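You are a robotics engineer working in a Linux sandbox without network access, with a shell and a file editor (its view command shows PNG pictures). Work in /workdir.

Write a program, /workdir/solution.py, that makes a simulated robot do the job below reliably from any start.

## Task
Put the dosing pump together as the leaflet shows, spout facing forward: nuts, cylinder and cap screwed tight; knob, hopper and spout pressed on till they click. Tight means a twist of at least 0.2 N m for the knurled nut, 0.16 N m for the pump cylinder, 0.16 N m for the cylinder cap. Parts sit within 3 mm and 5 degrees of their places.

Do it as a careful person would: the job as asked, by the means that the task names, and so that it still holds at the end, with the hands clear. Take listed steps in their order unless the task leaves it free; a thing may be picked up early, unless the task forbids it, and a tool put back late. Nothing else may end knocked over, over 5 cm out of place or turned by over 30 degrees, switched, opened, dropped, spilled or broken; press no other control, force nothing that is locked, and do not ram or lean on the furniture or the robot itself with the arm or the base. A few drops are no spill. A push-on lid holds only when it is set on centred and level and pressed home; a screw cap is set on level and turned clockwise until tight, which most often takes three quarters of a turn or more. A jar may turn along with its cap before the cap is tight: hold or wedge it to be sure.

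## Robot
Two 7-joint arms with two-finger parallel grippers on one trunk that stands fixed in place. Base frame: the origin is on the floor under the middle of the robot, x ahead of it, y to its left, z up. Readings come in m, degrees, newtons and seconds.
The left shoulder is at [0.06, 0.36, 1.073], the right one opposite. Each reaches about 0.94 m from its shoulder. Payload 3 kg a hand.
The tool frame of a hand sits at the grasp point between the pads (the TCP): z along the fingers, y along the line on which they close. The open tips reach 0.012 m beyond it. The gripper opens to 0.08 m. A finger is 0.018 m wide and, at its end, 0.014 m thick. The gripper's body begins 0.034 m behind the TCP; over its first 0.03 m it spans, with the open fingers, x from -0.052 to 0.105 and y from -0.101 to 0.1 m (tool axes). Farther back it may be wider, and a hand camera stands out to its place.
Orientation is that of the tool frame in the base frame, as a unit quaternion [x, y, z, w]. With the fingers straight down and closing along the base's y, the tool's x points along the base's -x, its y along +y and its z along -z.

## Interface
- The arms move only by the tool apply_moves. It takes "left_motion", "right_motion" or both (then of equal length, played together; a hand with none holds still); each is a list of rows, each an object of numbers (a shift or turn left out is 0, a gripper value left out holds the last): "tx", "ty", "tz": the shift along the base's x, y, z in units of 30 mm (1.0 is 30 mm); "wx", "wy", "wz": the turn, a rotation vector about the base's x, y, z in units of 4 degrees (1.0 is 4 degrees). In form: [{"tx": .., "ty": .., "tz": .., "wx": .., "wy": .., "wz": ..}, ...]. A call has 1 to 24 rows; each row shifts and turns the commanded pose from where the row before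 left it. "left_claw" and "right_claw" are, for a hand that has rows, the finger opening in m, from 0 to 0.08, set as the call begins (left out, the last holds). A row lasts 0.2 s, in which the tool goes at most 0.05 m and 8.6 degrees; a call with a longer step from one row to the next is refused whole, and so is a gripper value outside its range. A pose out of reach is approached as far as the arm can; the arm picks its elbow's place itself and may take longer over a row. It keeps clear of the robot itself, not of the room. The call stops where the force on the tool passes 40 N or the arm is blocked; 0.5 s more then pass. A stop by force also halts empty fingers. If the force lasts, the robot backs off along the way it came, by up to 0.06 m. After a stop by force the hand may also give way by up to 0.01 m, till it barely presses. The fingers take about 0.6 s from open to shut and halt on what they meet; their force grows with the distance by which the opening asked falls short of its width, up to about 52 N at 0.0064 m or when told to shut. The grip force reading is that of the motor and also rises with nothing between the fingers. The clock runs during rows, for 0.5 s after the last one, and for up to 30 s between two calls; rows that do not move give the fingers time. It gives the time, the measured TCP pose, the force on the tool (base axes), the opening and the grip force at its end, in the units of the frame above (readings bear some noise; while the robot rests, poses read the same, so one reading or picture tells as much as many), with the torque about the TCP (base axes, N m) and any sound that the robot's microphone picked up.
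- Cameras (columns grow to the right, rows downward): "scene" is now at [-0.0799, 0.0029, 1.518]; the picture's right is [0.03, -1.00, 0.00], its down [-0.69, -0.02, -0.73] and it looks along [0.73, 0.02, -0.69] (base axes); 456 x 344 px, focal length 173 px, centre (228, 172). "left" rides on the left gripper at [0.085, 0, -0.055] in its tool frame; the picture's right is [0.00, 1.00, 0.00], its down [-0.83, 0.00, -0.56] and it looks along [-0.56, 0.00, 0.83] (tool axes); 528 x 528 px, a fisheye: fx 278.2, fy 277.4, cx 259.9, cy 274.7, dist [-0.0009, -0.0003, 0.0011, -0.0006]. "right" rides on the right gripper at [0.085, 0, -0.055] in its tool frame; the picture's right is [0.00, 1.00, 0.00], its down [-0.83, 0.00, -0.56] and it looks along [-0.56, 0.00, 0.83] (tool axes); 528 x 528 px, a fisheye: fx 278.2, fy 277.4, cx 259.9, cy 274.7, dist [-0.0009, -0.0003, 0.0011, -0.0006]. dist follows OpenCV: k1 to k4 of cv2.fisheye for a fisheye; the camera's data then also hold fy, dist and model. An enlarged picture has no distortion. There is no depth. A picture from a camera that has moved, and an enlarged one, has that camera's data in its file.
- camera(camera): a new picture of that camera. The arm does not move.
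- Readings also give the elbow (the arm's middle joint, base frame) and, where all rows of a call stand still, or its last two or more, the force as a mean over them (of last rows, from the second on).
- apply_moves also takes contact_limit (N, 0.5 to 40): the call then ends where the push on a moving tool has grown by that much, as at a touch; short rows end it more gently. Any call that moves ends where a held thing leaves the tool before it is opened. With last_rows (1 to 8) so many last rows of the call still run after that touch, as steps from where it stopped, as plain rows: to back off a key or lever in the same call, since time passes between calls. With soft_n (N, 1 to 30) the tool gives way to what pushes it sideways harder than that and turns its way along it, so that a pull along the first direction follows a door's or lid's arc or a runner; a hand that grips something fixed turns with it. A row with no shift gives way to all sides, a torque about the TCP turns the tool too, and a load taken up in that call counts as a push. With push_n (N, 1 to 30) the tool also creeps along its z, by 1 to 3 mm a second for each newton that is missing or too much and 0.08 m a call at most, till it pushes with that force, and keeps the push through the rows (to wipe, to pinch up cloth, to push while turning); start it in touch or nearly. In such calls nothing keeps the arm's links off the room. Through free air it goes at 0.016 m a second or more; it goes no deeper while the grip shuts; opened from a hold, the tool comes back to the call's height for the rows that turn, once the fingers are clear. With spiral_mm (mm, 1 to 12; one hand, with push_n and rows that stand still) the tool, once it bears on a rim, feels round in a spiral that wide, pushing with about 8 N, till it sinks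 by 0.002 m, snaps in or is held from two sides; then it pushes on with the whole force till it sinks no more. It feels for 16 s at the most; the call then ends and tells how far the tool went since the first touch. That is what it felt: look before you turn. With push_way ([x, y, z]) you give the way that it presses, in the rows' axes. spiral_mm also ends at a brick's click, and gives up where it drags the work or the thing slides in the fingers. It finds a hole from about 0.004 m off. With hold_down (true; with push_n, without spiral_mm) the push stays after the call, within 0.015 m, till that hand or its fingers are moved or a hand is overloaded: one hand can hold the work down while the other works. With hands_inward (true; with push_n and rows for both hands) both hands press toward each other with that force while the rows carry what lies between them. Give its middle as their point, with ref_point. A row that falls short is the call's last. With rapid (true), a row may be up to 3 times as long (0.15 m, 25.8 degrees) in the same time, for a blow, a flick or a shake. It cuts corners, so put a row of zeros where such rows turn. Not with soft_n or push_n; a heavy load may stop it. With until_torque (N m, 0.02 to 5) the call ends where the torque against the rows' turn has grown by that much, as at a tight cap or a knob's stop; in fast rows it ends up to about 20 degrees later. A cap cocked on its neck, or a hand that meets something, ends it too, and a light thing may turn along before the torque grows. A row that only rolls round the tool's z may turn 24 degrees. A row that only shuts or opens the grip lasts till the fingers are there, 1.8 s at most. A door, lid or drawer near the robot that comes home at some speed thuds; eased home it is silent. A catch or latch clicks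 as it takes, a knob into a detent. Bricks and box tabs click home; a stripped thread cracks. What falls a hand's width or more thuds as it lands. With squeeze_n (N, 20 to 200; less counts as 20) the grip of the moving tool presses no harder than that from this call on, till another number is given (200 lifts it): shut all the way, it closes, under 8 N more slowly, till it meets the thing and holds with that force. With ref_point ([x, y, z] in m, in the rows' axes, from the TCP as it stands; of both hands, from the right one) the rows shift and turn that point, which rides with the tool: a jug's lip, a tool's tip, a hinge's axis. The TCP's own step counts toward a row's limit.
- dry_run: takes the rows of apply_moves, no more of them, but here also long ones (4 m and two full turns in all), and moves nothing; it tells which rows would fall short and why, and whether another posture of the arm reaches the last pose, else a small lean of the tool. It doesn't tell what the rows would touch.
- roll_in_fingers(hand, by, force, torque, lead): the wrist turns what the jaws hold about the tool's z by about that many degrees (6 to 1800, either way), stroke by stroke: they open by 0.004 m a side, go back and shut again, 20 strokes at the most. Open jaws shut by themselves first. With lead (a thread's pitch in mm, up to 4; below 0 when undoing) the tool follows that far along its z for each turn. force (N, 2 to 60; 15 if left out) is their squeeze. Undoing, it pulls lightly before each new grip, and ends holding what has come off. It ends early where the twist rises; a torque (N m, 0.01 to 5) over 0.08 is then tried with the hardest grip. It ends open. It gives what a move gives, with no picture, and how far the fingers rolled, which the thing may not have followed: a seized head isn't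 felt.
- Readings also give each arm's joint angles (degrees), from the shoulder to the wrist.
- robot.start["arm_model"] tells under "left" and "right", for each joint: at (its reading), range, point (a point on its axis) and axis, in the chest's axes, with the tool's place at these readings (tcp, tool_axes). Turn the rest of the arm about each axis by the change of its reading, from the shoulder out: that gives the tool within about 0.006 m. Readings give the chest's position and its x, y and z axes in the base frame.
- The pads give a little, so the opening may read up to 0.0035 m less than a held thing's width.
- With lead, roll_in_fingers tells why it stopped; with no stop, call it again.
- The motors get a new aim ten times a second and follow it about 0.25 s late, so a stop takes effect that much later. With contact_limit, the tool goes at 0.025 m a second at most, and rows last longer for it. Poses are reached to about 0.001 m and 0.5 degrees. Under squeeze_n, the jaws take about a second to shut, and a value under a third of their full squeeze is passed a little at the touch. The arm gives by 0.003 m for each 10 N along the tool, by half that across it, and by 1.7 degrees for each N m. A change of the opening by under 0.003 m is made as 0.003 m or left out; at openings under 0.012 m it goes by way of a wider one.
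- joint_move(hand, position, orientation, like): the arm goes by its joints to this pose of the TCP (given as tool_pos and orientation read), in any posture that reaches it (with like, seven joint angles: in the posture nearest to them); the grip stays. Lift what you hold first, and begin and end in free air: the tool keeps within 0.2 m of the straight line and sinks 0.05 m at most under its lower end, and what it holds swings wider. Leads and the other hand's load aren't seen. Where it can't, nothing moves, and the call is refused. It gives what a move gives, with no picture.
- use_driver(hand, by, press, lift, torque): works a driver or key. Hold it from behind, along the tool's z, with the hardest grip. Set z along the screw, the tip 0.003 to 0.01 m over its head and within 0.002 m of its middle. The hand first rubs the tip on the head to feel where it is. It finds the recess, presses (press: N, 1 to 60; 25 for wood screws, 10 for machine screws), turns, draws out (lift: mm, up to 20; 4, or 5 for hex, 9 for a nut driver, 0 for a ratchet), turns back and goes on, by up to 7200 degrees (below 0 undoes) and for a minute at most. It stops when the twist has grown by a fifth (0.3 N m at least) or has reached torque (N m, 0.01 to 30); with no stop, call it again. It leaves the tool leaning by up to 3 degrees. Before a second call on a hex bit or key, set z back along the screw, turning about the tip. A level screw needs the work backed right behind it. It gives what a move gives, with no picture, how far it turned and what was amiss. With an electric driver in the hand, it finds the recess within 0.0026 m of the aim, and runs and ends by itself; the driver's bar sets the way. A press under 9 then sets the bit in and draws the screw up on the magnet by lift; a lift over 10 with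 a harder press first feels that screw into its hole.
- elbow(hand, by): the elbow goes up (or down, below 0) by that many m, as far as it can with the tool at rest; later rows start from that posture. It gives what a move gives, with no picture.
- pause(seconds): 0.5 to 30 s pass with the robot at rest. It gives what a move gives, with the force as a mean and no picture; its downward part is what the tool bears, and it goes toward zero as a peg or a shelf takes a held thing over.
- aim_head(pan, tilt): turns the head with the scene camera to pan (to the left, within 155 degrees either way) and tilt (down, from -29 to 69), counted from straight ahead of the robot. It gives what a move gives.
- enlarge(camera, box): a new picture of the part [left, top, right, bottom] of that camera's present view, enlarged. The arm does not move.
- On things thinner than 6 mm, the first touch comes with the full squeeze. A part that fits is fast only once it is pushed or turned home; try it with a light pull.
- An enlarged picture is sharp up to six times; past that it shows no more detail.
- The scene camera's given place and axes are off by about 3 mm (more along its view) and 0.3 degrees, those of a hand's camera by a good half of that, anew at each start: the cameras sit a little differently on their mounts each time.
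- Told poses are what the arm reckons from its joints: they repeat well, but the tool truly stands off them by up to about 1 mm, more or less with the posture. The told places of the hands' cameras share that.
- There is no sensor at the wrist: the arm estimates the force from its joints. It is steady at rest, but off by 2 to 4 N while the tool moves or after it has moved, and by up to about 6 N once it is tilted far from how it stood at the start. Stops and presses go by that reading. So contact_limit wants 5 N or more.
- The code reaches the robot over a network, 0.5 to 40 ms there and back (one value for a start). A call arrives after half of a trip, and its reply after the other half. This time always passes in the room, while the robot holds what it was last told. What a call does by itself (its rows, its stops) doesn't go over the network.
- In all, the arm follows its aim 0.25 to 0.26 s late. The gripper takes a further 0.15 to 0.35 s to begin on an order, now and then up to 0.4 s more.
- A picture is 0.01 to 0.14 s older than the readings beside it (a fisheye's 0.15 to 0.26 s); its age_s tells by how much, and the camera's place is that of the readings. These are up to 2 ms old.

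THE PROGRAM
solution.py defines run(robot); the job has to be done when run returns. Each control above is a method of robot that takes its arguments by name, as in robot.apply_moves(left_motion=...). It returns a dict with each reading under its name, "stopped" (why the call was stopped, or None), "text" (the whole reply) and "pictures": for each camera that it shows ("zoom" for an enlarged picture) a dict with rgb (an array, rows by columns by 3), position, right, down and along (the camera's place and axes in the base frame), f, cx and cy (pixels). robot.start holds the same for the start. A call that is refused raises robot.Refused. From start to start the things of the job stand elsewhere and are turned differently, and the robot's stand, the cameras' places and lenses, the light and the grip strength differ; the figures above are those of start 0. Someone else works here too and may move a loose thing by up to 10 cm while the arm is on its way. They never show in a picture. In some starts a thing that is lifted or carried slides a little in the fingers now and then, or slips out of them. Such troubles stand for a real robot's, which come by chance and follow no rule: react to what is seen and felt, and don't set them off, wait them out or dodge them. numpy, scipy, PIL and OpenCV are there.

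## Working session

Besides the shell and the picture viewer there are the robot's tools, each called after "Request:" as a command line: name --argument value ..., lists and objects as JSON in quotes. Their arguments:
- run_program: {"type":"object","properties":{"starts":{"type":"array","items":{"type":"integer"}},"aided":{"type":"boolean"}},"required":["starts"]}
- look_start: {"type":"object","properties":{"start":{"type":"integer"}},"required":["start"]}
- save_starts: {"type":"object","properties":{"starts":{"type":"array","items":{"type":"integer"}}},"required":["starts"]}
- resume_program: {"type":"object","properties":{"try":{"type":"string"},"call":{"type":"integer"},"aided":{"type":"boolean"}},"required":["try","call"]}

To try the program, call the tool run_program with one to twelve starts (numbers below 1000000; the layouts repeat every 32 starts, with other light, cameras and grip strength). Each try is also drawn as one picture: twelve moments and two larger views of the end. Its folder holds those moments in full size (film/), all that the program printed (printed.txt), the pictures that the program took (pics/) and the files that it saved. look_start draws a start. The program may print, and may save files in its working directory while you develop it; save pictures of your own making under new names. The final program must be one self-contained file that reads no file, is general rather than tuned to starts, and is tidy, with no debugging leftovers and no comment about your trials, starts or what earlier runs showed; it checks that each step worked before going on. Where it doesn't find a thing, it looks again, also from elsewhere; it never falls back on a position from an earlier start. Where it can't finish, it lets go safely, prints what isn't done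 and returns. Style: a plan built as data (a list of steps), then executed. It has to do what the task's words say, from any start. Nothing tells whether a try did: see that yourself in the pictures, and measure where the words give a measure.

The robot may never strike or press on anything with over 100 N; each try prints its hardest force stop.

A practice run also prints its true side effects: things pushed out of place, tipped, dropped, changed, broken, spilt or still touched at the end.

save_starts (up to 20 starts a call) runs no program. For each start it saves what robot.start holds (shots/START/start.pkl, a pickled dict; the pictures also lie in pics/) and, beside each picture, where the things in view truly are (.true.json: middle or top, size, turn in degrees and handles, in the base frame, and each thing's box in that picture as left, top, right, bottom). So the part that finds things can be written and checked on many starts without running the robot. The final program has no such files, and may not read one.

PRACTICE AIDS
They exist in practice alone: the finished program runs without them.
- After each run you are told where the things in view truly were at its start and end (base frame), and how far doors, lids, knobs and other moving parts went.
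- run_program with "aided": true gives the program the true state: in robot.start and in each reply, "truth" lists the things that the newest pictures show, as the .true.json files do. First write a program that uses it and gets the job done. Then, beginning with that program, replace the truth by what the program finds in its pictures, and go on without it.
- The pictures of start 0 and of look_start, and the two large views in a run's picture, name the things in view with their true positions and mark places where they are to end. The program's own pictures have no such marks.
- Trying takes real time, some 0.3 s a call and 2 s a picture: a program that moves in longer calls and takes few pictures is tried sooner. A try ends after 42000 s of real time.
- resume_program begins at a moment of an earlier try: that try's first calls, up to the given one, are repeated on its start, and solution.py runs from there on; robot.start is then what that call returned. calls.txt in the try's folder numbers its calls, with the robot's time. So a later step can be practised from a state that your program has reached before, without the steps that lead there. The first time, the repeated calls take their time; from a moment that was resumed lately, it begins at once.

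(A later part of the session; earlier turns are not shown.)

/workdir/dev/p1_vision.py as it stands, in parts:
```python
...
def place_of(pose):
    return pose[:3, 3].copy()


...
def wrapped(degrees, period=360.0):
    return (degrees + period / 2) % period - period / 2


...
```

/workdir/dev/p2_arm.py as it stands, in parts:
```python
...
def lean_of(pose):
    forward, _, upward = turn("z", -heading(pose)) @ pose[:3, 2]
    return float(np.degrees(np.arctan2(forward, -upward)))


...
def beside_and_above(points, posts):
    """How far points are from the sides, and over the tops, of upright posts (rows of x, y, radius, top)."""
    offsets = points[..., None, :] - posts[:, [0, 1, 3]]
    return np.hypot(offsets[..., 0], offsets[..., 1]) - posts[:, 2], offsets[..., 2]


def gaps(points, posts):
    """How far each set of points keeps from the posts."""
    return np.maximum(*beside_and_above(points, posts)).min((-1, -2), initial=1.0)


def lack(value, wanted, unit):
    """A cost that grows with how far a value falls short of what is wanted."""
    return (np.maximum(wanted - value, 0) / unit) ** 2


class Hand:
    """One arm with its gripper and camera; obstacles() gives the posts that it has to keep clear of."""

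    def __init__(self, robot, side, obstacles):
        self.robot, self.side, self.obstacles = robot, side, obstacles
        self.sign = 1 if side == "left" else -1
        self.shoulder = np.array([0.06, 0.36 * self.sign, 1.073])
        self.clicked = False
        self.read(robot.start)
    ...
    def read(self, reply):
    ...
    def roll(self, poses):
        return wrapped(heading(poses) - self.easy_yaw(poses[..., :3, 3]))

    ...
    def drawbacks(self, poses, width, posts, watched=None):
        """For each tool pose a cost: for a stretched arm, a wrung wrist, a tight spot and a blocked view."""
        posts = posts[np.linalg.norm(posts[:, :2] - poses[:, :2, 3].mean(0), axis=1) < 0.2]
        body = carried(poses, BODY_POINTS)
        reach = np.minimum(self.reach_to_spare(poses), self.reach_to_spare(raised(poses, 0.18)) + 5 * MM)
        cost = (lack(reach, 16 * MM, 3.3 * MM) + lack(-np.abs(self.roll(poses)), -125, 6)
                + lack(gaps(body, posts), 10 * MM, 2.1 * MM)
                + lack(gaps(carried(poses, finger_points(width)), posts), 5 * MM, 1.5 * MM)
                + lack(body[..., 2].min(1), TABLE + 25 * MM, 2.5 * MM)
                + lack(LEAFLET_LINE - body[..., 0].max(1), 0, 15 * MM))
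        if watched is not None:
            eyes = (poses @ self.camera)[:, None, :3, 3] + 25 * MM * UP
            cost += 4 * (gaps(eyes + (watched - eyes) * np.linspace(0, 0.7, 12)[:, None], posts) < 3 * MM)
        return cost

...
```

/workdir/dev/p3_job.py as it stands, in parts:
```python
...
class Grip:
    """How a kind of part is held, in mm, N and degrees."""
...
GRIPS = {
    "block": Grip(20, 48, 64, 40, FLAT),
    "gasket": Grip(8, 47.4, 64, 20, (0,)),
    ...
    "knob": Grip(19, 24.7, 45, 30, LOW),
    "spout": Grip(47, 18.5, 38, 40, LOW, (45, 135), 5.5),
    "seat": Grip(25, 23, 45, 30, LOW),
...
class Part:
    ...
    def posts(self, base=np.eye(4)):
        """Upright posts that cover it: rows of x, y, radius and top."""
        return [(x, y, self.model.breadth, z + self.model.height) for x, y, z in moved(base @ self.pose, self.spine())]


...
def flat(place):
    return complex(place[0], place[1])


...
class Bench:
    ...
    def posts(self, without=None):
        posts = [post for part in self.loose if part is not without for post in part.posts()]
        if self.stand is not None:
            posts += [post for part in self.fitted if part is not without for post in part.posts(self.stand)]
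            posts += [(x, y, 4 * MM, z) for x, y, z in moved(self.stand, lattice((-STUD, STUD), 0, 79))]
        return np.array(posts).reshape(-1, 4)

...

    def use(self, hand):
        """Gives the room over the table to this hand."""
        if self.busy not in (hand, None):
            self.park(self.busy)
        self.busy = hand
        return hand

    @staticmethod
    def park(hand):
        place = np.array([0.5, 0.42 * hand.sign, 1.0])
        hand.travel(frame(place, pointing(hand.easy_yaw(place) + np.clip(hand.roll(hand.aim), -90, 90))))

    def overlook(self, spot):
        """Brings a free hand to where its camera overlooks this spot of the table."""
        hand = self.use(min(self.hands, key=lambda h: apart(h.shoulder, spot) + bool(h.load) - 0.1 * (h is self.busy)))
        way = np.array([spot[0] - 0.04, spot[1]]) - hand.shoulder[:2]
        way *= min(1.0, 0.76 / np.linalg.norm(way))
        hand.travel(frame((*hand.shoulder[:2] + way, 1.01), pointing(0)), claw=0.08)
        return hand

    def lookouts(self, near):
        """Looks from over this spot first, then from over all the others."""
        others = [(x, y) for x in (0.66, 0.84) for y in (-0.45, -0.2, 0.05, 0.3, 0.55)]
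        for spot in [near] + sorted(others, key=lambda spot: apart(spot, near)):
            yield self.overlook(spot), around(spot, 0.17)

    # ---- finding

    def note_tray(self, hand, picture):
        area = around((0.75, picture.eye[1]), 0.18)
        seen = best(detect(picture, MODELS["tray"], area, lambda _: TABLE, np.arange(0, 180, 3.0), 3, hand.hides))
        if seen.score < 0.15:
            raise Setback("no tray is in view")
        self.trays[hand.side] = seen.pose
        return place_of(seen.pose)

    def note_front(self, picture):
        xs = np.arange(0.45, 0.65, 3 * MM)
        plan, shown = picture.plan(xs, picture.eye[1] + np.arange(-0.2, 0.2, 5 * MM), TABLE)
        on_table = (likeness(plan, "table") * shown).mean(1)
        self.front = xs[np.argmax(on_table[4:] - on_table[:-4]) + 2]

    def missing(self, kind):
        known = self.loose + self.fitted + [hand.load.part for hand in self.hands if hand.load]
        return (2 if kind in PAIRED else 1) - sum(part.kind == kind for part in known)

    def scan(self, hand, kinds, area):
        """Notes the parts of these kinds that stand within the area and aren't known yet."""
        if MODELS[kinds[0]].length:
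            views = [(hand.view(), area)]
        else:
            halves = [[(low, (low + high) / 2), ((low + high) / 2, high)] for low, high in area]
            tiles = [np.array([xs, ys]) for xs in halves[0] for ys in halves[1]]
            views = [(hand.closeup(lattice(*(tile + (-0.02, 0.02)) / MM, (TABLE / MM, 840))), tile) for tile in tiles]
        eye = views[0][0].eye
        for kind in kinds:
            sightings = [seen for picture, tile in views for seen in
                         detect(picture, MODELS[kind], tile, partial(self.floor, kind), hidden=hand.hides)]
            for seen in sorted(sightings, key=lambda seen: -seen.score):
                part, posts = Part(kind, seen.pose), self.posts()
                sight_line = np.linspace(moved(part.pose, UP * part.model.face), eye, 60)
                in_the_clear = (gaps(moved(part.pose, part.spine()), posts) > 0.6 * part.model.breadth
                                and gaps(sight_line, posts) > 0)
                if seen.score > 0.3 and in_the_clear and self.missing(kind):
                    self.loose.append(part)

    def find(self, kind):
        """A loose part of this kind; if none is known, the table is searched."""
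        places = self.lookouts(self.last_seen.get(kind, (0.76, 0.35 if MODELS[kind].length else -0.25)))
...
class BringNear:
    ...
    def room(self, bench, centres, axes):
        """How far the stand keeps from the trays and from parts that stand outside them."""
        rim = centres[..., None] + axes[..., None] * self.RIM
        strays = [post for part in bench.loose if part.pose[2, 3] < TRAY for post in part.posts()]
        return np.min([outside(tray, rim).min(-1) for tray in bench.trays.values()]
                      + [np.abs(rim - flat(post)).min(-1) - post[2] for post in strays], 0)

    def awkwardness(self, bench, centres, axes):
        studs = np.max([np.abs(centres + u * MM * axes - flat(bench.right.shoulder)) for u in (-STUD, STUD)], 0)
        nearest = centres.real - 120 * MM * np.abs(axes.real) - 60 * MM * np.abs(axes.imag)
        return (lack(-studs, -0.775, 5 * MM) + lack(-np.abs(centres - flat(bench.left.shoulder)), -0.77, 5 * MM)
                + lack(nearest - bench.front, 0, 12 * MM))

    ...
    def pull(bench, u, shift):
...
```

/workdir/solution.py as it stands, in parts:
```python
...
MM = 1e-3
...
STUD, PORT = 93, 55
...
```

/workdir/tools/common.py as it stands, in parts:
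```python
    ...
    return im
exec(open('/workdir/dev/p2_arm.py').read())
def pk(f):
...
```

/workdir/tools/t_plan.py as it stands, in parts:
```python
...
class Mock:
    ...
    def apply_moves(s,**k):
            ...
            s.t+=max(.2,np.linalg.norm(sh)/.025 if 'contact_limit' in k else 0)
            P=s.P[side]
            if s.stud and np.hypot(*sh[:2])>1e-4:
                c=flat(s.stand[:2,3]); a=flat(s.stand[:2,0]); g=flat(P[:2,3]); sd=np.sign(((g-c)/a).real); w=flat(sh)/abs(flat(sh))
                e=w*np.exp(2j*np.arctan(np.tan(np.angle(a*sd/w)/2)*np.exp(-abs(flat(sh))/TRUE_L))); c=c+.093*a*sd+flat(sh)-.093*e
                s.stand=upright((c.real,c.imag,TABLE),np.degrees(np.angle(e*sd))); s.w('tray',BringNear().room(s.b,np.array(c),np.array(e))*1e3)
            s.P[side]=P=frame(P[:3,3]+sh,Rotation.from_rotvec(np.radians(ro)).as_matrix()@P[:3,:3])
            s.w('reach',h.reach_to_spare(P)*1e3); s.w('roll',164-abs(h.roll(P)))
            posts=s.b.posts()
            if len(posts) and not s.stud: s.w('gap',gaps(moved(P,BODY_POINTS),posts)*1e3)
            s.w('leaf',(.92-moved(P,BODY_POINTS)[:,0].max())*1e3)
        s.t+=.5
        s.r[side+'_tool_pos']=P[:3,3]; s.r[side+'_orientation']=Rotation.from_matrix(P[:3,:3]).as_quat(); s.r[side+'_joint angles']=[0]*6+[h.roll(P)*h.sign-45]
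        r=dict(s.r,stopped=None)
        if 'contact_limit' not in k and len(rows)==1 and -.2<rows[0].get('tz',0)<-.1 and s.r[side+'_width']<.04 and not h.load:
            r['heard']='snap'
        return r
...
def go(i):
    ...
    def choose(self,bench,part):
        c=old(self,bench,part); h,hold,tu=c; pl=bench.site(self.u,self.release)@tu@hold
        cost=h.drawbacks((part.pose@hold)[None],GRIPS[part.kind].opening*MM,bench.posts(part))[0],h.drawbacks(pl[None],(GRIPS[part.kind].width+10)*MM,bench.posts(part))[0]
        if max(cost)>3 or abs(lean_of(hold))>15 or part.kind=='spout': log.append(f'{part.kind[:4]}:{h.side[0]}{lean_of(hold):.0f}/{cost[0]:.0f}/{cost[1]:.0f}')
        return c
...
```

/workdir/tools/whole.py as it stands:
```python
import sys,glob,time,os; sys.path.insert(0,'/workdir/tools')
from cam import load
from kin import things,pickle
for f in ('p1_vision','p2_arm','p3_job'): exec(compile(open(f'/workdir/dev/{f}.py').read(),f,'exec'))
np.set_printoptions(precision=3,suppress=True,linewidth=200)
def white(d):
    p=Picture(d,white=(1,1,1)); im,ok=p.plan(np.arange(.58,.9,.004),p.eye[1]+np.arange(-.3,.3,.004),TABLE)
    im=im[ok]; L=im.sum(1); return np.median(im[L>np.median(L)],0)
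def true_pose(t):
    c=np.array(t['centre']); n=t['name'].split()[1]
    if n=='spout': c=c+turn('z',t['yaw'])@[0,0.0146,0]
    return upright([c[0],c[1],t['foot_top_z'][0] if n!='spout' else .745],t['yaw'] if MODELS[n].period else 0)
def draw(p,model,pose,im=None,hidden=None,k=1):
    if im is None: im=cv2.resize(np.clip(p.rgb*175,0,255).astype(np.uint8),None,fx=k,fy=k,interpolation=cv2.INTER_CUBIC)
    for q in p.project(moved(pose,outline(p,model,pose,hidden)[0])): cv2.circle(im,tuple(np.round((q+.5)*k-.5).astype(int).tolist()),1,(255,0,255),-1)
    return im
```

```bash
cd /workdir && python3 tools/t_plan.py
```

```text
0 t628 cpu2 n1 (0.694, 0.069, 60) (0.644, -0.018, 60) R0.759 ov-12 reach22(cyli) roll32(nut) leaf-3(cyli) gap1(spou) tray16(Brin) spou:r0/0/12
1 t644 cpu2 n1 (0.776, 0.034, 71) (0.699, 0.035, 110) R0.774 ov-31 reach2(bloc) roll24(cove) leaf-14(hopp) gap1(spou) tray56(Brin) cove:l0/6/0 cyli:r30/1/0 pist:r30/0/0 hopp:r20/1/0 spou:r0/0/12
2 t633 cpu2 n1 (0.73, 0.05, -163) (0.657, -0.027, -144) R0.776 ov-4 reach23(hopp) roll32(nut) leaf-14(hopp) gap0(spou) tray17(Brin) spou:r20/0/9
3 t646 cpu2 n2 (0.728, 0.111, 15) (0.65, 0.036, -13) R0.777 ov1 reach22(spou) roll32(nut) leaf5(pist) gap0(spou) tray27(Brin) cyli:r20/0/0 spou:r20/0/9
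4 t659 cpu2 n2 (0.819, 0.115, 100) (0.676, 0.079, 124) R0.764 ov-39 reach7(Brin) roll30(cove) leaf-4(hopp) gap0(spou) tray26(Brin) cyli:r20/0/0 spou:r0/0/12
5 t643 cpu2 n1 (0.81, 0.02, 95) (0.687, 0.011, 148) R0.776 ov-34 reach10(Brin) roll32(nut) leaf-9(cyli) gap0(spou) tray22(Brin) spou:r-20/0/9
6 t661 cpu2 n2 (0.781, 0.16, 173) (0.649, 0.1, 142) R0.776 ov2 reach19(spou) roll29(cove) leaf6(hopp) gap0(spou) tray45(Brin) spou:r-20/0/9
7 t648 cpu2 n2 (0.723, 0.093, -15) (0.652, 0.09, -36) R0.775 ov0 reach28(cyli) roll32(nut) leaf3(pist) gap0(spou) tray28(Brin) spou:r20/0/9
8 t215 cpu1 n3 (0.795, 0.14, 74) (0.66, 0.126, 130) R0.780 ov33 reach-4(bloc) roll84(ball) leaf-2(Brin) gap11(bloc) tray15(Brin) bloc:l-10/9/0 FAIL cove no hand can take the cover to its place
9 t628 cpu2 n1 (0.768, 0.025, -6) (0.645, -0.016, 12) R0.767 ov4 reach29(spou) roll32(nut) leaf-5(cyli) gap0(spou) tray74(Brin) spou:r-20/0/9
10 t653 cpu2 n2 (0.801, 0.004, 78) (0.652, -0.023, 34) R0.774 ov1 reach22(Brin) roll32(nut) leaf-14(cyli) gap0(spou) tray20(Brin) spou:r0/0/12
11 t651 cpu2 n1 (0.697, 0.142, -12) (0.663, 0.085, -46) R0.768 ov-17 reach15(pist) roll32(cyli) leaf-1(hopp) gap0(spou) tray42(Brin) spou:r20/0/9
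12 t674 cpu2 n2 (0.749, 0.144, 62) (0.649, 0.131, 131) R0.773 ov-5 reach21(cyli) roll32(nut) leaf0(hopp) gap1(spou) tray17(Brin) spou:r0/0/12
13 t666 cpu2 n2 (0.717, 0.01, -22) (0.696, 0.001, -39) R0.770 ov5 reach13(Brin) roll32(nut) leaf-28(cyli) gap1(spou) tray43(Brin) cyli:r40/3/0 spou:r20/0/9
14 t679 cpu2 n2 (0.765, 0.162, -173) (0.655, 0.097, 139) R0.775 ov-5 reach25(hopp) roll13(cove) leaf0(pist) gap0(spou) tray36(Brin) cove:l0/18/0 spou:r0/0/12
15 t637 cpu2 n1 (0.724, 0.072, 154) (0.634, 0.023, -174) R0.774 ov12 reach17(pist) roll32(nut) leaf-7(hopp) gap0(spou) tray84(Brin) spou:r20/0/9
16 t662 cpu2 n2 (0.795, 0.03, 24) (0.674, 0.03, -63) R0.742 ov4 reach7(Brin) roll32(nut) leaf-14(spou) gap2(spou) tray15(Brin) cyli:r20/0/0 pist:r20/0/0 hopp:r30/0/0 spou:r0/1/12
17 t608 cpu2 n0 (0.681, 0.011, -27) (0.681, 0.011, -27) R0.777 ov-27 reach27(spou) roll32(cyli) leaf8(hopp) gap0(spou) spou:r20/0/9
18 t665 cpu2 n2 (0.746, 0.103, 14) (0.652, 0.039, -20) R0.773 ov1 reach16(spou) roll32(nut) leaf0(pist) gap1(spou) tray38(Brin) spou:r20/0/9
19 t632 cpu2 n1 (0.732, 0.087, 140) (0.641, 0.034, -180) R0.781 ov-0 reach14(cyli) roll32(nut) leaf-4(hopp) gap1(spou) tray41(Brin) spou:r20/0/9
20 t629 cpu2 n1 (0.771, 0.122, 27) (0.635, 0.009, 38) R0.776 ov17 reach24(cyli) roll32(nut) leaf-4(cyli) gap0(spou) tray22(Brin) cyli:r20/0/0 spou:r0/0/12
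21 t695 cpu2 n2 (0.736, 0.161, 142) (0.648, 0.137, 131) R0.778 ov-4 reach15(cap) roll32(nut) leaf-2(pist) gap2(spou) tray20(Brin) cyli:r20/0/0 spou:r0/0/12
22 t635 cpu2 n1 (0.768, -0.028, 158) (0.672, -0.015, 167) R0.774 ov-22 reach20(pist) roll32(nut) leaf2(pist) gap0(spou) tray39(Brin) spou:r-20/0/9
23 t690 cpu2 n2 (0.768, 0.151, -100) (0.67, 0.108, -54) R0.778 ov19 reach11(bloc) roll32(nut) leaf6(hopp) gap1(spou) tray12(Brin) bloc:l0/0/11 cyli:r30/0/0 pist:r20/0/0 hopp:r20/0/0 spou:r0/0/12
24 t629 cpu2 n1 (0.722, 0.102, -42) (0.644, 0.009, 11) R0.778 ov5 reach17(pist) roll32(nut) leaf2(pist) gap0(spou) tray19(Brin) spou:r-20/0/9
25 t696 cpu2 n2 (0.76, 0.123, -148) (0.687, 0.099, 127) R0.784 ov4 reach16(gask) roll30(cove) leaf1(pist) gap2(spou) tray15(Brin) bloc:l0/0/11 cyli:r40/0/0 pist:r20/0/0 hopp:r20/0/0 spou:r0/0/12
26 t681 cpu2 n2 (0.764, 0.063, 119) (0.691, 0.077, 127) R0.776 ov-1 reach12(hopp) roll32(nut) leaf-12(cyli) gap2(spou) tray15(Brin) cyli:r40/4/0 pist:r20/0/0 spou:r0/0/12
27 t640 cpu2 n1 (0.728, 0.08, -145) (0.639, 0.001, -140) R0.774 ov12 reach20(cyli) roll32(nut) leaf-9(cyli) gap1(spou) tray33(Brin) spou:r20/0/9
28 t688 cpu2 n2 (0.826, 0.131, -51) (0.667, 0.102, -57) R0.776 ov18 reach2(bloc) roll32(nut) leaf1(hopp) gap0(spou) tray16(Brin) bloc:l0/4/11 cyli:r20/0/0 spou:r20/0/9
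29 t611 cpu2 n0 (0.71, -0.008, -43) (0.71, -0.008, -43) R0.774 ov-61 reach7(hopp) roll32(nut) leaf-5(hopp) gap0(spou) spou:r20/0/9
30 t691 cpu2 n3 (0.805, 0.15, 18) (0.669, 0.101, -55) R0.773 ov19 reach19(Brin) roll24(bloc) leaf-4(hopp) gap1(spou) tray10(Brin) bloc:l-10/7/0 cyli:r40/0/0 pist:r20/0/0 hopp:r20/0/0 spou:r0/0/12
31 t676 cpu2 n2 (0.739, 0.093, -151) (0.675, 0.09, 128) R0.771 ov17 reach10(hopp) roll22(cove) leaf-2(pist) gap0(spou) tray14(Brin) bloc:l0/0/11 cove:l0/8/0 cyli:r40/0/0 pist:r20/0/0 spou:r0/0/12
```

```bash
cd /workdir && python3 - <<'E'
s=open('dev/p2_arm.py').read()
s=s.replace('''    return np.maximum(*beside_and_above(points, posts)).min((-1, -2), initial=1.0)''','''    beside, above = beside_and_above(points, posts)
    apart_both_ways = (beside > 0) & (above > 0)
    return np.where(apart_both_ways, np.hypot(beside, above), np.maximum(beside, above)).min((-1, -2), initial=1.0)''')
s=s.replace("lack(-np.abs(self.roll(poses)), -125, 6)","strain(self.roll(poses))").replace("0, 15 * MM))\n        if watched","0, 25 * MM))\n        if watched")
s=s.replace('''class Hand:''','''def strain(roll):
    """The cost of a wrist that is turned this far from the middle of its range."""
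    return lack(-np.abs(wrapped(roll)), -125, 6)


class Hand:''')
open('dev/p2_arm.py','w').write(s)
s=open('dev/p3_job.py').read()
s=s.replace('"block": Grip(20,','"block": Grip(31,').replace('"spout": Grip(47,','"spout": Grip(48.5,')
a=s.index("    def awkwardness"); b=s.index("    @staticmethod\n    def pull(")
s=s[:a]+'''    @staticmethod
    def awkwardness(bench, cover, centres, axes):
        """The cost of working on the stand there: for reach, for overhang and for turning the cover to fit it."""
        left, right = bench.hands
        studs = np.max([np.abs(centres + u * MM * axes - flat(right.shoulder)) for u in (-STUD, STUD)], 0)
        nearest = centres.real - 120 * MM * np.abs(axes.real) - 60 * MM * np.abs(axes.imag)
        rolls = [np.angle(axis / (centre - flat(left.shoulder)), deg=True) + 45
                 for centre, axis in ((centres, axes), (flat(place_of(cover)), flat(cover[:, 0])))]
        return (lack(-studs, -0.775, 5 * MM) + lack(-np.abs(centres - flat(left.shoulder)), -0.77, 5 * MM)
                + lack(nearest - bench.front, 0, 12 * MM)
                + np.min([strain(rolls[0] + flip) + strain(rolls[1] + flip) for flip in (0, 180)], 0))

    def pulls(self, bench, centre, axis):
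        """Where each pull (by side, way and length) takes the stand, and what it costs."""
        end = axis * self.SIDES
        angle = np.angle(end / self.WAYS)
        after = self.WAYS * np.exp(2j * np.arctan(np.tan(angle / 2) * np.exp(-self.LENGTHS / self.TRAIL)))
        start = centre + STUD * MM * end
        finish = start + self.WAYS * self.LENGTHS
        centres, axes = finish - STUD * MM * after, after * self.SIDES
        wanted = min(15 * MM, self.room(bench, np.array(centre), np.array(axis)))
        tightest = np.minimum.accumulate(self.room(bench, centres, axes), -1)
        stretch = np.min([np.maximum(np.abs(start - flat(hand.shoulder)), np.abs(finish - flat(hand.shoulder)))
                          for hand in bench.hands], 0)
        cost = (3 + 8 * self.LENGTHS + lack(tightest, wanted, 4 * MM) + lack(-stretch, -0.785, 4 * MM)
                + lack(-np.abs(angle), -1.8, 0.2) + lack(centres.real - bench.front, 50 * MM, 4 * MM))
        return np.stack([centres, axes, cost], -1).reshape(-1, 3)

    def best_pull(self, bench):
        """The stud and the shift that begin the best way of up to three pulls; None if the stand may stay."""
        cover = bench.find("cover").pose
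        centre, axis = flat(place_of(bench.stand)), flat(bench.stand[:, 0])
        least, choice = self.awkwardness(bench, cover, centre, axis), None
        ends = self.pulls(bench, centre, axis)
        firsts = np.arange(len(ends))
        for pulls_left in (2, 1, 0):
            costs, awkward = ends[:, 2].real, self.awkwardness(bench, cover, ends[:, 0], ends[:, 1])
            index = np.argmin(costs + awkward)
            if costs[index] + awkward[index] < least:
                least, choice = costs[index] + awkward[index], firsts[index]
            order = [i for i in np.argsort(costs + 0.3 * np.sqrt(awkward))[:20000] if costs[i] + 3 < least]
            if not order or not pulls_left:
                break
            cells = np.round(ends[order, 0] / 0.025) + 1000 * np.round(np.angle(ends[order, 1]) / 0.2)
            order = np.array(order)[np.sort(np.unique(cells, return_index=True)[1])[:150]]
            ends = np.vstack([self.pulls(bench, *ends[i, :2]) + (0, 0, costs[i]) for i in order])
            firsts = np.repeat(firsts[order], len(ends) // len(order))
        if choice is None:
            return None
        side, way, length = np.unravel_index(choice, (2, len(self.WAYS), len(self.LENGTHS)))
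        shift = self.WAYS[way, 0] * self.LENGTHS[length]
        return STUD * self.SIDES[side, 0, 0], np.array([shift.real, shift.imag, 0])

'''+s[b:]
open('dev/p3_job.py','w').write(s)
s=open('tools/t_plan.py').read()
s=s.replace("posts=s.b.posts()\n","posts=s.b.posts(); posts=posts[np.hypot(*(posts[:,:2]-P[:2,3]).T)>.012]\n")
s=s.replace("if max(cost)>3 or abs(lean_of(hold))>15 or part.kind=='spout':","if max(cost)>4.5 or abs(lean_of(hold))>25:")
open('tools/t_plan.py','w').write(s)
E
python3 tools/t_plan.py | cut -c1-200
```

```text
0 t628 cpu2 n1 (0.694, 0.069, 60) (0.644, -0.018, 60) R0.759 ov-12 reach20(hopp) roll32(nut) leaf-4(hopp) gap1(spou) tray16(Brin) spou:r-10/0/10
1 t663 cpu3 n2 (0.776, 0.034, 71) (0.686, -0.071, -8) R0.769 ov11 reach4(bloc) roll32(cyli) leaf-16(pist) gap0(spou) tray12(Brin) cyli:r30/0/0 spou:r-10/1/10
2 t631 cpu2 n1 (0.73, 0.05, -163) (0.657, -0.027, -144) R0.776 ov-4 reach23(hopp) roll32(cyli) leaf-14(hopp) gap0(spou) tray17(Brin)
3 t645 cpu2 n2 (0.728, 0.111, 15) (0.65, 0.036, -13) R0.777 ov1 reach22(spou) roll32(nut) leaf5(pist) gap0(spou) tray27(Brin)
4 t659 cpu2 n2 (0.819, 0.115, 100) (0.638, 0.026, -177) R0.776 ov5 reach16(pist) roll32(nut) leaf-4(pist) gap0(spou) tray32(Brin)
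5 t643 cpu2 n1 (0.81, 0.02, 95) (0.687, 0.011, 148) R0.776 ov-34 reach10(Brin) roll32(nut) leaf-9(cyli) gap0(spou) tray22(Brin)
6 t667 cpu3 n2 (0.781, 0.16, 173) (0.649, 0.017, 176) R0.777 ov-6 reach18(seat) roll32(nut) leaf1(hopp) gap0(spou) tray23(Brin)
7 t648 cpu3 n2 (0.723, 0.093, -15) (0.652, 0.09, -36) R0.775 ov0 reach7(hopp) roll32(nut) leaf-8(hopp) gap0(spou) tray28(Brin)
8 t681 cpu3 n3 (0.795, 0.14, 74) (0.639, 0.054, -180) R0.789 ov52 reach0(hopp) roll32(nut) leaf-6(pist) gap1(spou) tray10(Brin) cyli:r30/0/0 hopp:r10/5/0 spou:r-10/0/10
9 t628 cpu2 n1 (0.768, 0.025, -6) (0.645, -0.016, 12) R0.767 ov4 reach29(spou) roll32(nut) leaf-5(cyli) gap0(spou) tray74(Brin)
10 t655 cpu2 n2 (0.801, 0.004, 78) (0.652, -0.023, 34) R0.774 ov1 reach22(Brin) roll32(nut) leaf-14(cyli) gap0(spou) tray20(Brin) spou:r10/0/10
11 t651 cpu3 n1 (0.697, 0.142, -12) (0.663, 0.085, -46) R0.768 ov-17 reach15(pist) roll32(nut) leaf-1(hopp) gap0(spou) tray42(Brin)
12 t675 cpu3 n2 (0.749, 0.144, 62) (0.649, 0.131, 131) R0.773 ov-5 reach21(cyli) roll32(nut) leaf0(hopp) gap1(spou) tray17(Brin) spou:r0/0/12
13 t664 cpu3 n2 (0.717, 0.01, -22) (0.696, 0.001, -39) R0.770 ov5 reach13(Brin) roll32(nut) leaf-40(cyli) gap1(spou) tray43(Brin)
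14 t669 cpu3 n2 (0.765, 0.162, -173) (0.641, 0.016, -179) R0.772 ov-0 reach19(spou) roll32(nut) leaf0(pist) gap0(spou) tray37(Brin)
15 t636 cpu2 n1 (0.724, 0.072, 154) (0.634, 0.023, -174) R0.774 ov12 reach17(pist) roll32(nut) leaf-7(hopp) gap0(spou) tray84(Brin)
16 t661 cpu2 n2 (0.795, 0.03, 24) (0.674, 0.03, -63) R0.742 ov4 reach7(Brin) roll32(nut) leaf-17(hopp) gap2(spou) tray15(Brin) spou:r0/0/12
17 t608 cpu2 n0 (0.681, 0.011, -27) (0.681, 0.011, -27) R0.777 ov-27 reach27(spou) roll32(cyli) leaf8(hopp) gap0(spou)
18 t665 cpu3 n2 (0.746, 0.103, 14) (0.652, 0.039, -20) R0.773 ov1 reach16(spou) roll32(nut) leaf0(pist) gap1(spou) tray38(Brin)
19 t631 cpu2 n1 (0.732, 0.087, 140) (0.641, 0.034, -180) R0.781 ov-0 reach14(cyli) roll32(nut) leaf-10(hopp) gap1(spou) tray41(Brin)
20 t629 cpu2 n1 (0.771, 0.122, 27) (0.635, 0.009, 38) R0.776 ov17 reach24(cyli) roll32(nut) leaf-6(hopp) gap0(spou) tray22(Brin) spou:r10/0/10
21 t693 cpu3 n2 (0.736, 0.161, 142) (0.648, 0.137, 131) R0.778 ov-4 reach15(cap) roll32(nut) leaf-2(pist) gap2(spou) tray20(Brin) spou:r0/0/12
22 t635 cpu2 n1 (0.768, -0.028, 158) (0.672, -0.015, 167) R0.774 ov-22 reach20(pist) roll32(nut) leaf-16(hopp) gap0(spou) tray39(Brin)
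23 t696 cpu3 n2 (0.768, 0.151, -100) (0.67, 0.108, -54) R0.778 ov19 reach11(bloc) roll32(nut) leaf6(hopp) gap1(spou) tray12(Brin) cyli:r30/0/0 spou:r10/0/10
24 t629 cpu2 n1 (0.722, 0.102, -42) (0.644, 0.009, 11) R0.778 ov5 reach17(pist) roll32(nut) leaf2(pist) gap0(spou) tray19(Brin)
25 t696 cpu3 n2 (0.76, 0.123, -148) (0.687, 0.099, 127) R0.784 ov4 reach16(gask) roll30(cove) leaf1(pist) gap2(spou) tray15(Brin) cyli:r40/0/0 spou:r0/0/12
26 t682 cpu2 n2 (0.764, 0.063, 119) (0.691, 0.077, 127) R0.776 ov-1 reach12(hopp) roll32(nut) leaf-37(cyli) gap2(spou) tray15(Brin) cyli:r40/3/0 spou:r0/0/12
27 t640 cpu2 n1 (0.728, 0.08, -145) (0.639, 0.001, -140) R0.774 ov12 reach14(hopp) roll32(nut) leaf-10(hopp) gap1(spou) tray33(Brin)
28 t683 cpu3 n2 (0.826, 0.131, -51) (0.667, 0.102, -57) R0.776 ov18 reach2(bloc) roll32(nut) leaf-18(hopp) gap0(spou) tray16(Brin)
29 t611 cpu2 n0 (0.71, -0.008, -43) (0.71, -0.008, -43) R0.774 ov-61 reach7(hopp) roll32(nut) leaf-5(hopp) gap0(spou)
30 t704 cpu3 n3 (0.805, 0.15, 18) (0.674, 0.1, -50) R0.778 ov19 reach15(spou) roll32(nut) leaf-4(hopp) gap1(spou) tray12(Brin) cyli:r40/0/0 spou:r10/0/10
31 t674 cpu3 n2 (0.739, 0.093, -151) (0.669, 0.095, 121) R0.776 ov14 reach10(hopp) roll22(cove) leaf-2(pist) gap1(spou) tray12(Brin) cove:l0/8/0 cyli:r40/0/0 spou:r0/0/12
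```

```bash
cd /workdir && ls && wc dev/p1_vision.py dev/p2_arm.py dev/p3_job.py
```

```text
data
dev
pics
runs
shots
solution.py
start0
tools
  583  3501 26684 dev/p1_vision.py
  251  1410 11863 dev/p2_arm.py
  684  3797 32254 dev/p3_job.py
 1518  8708 70801 total
```

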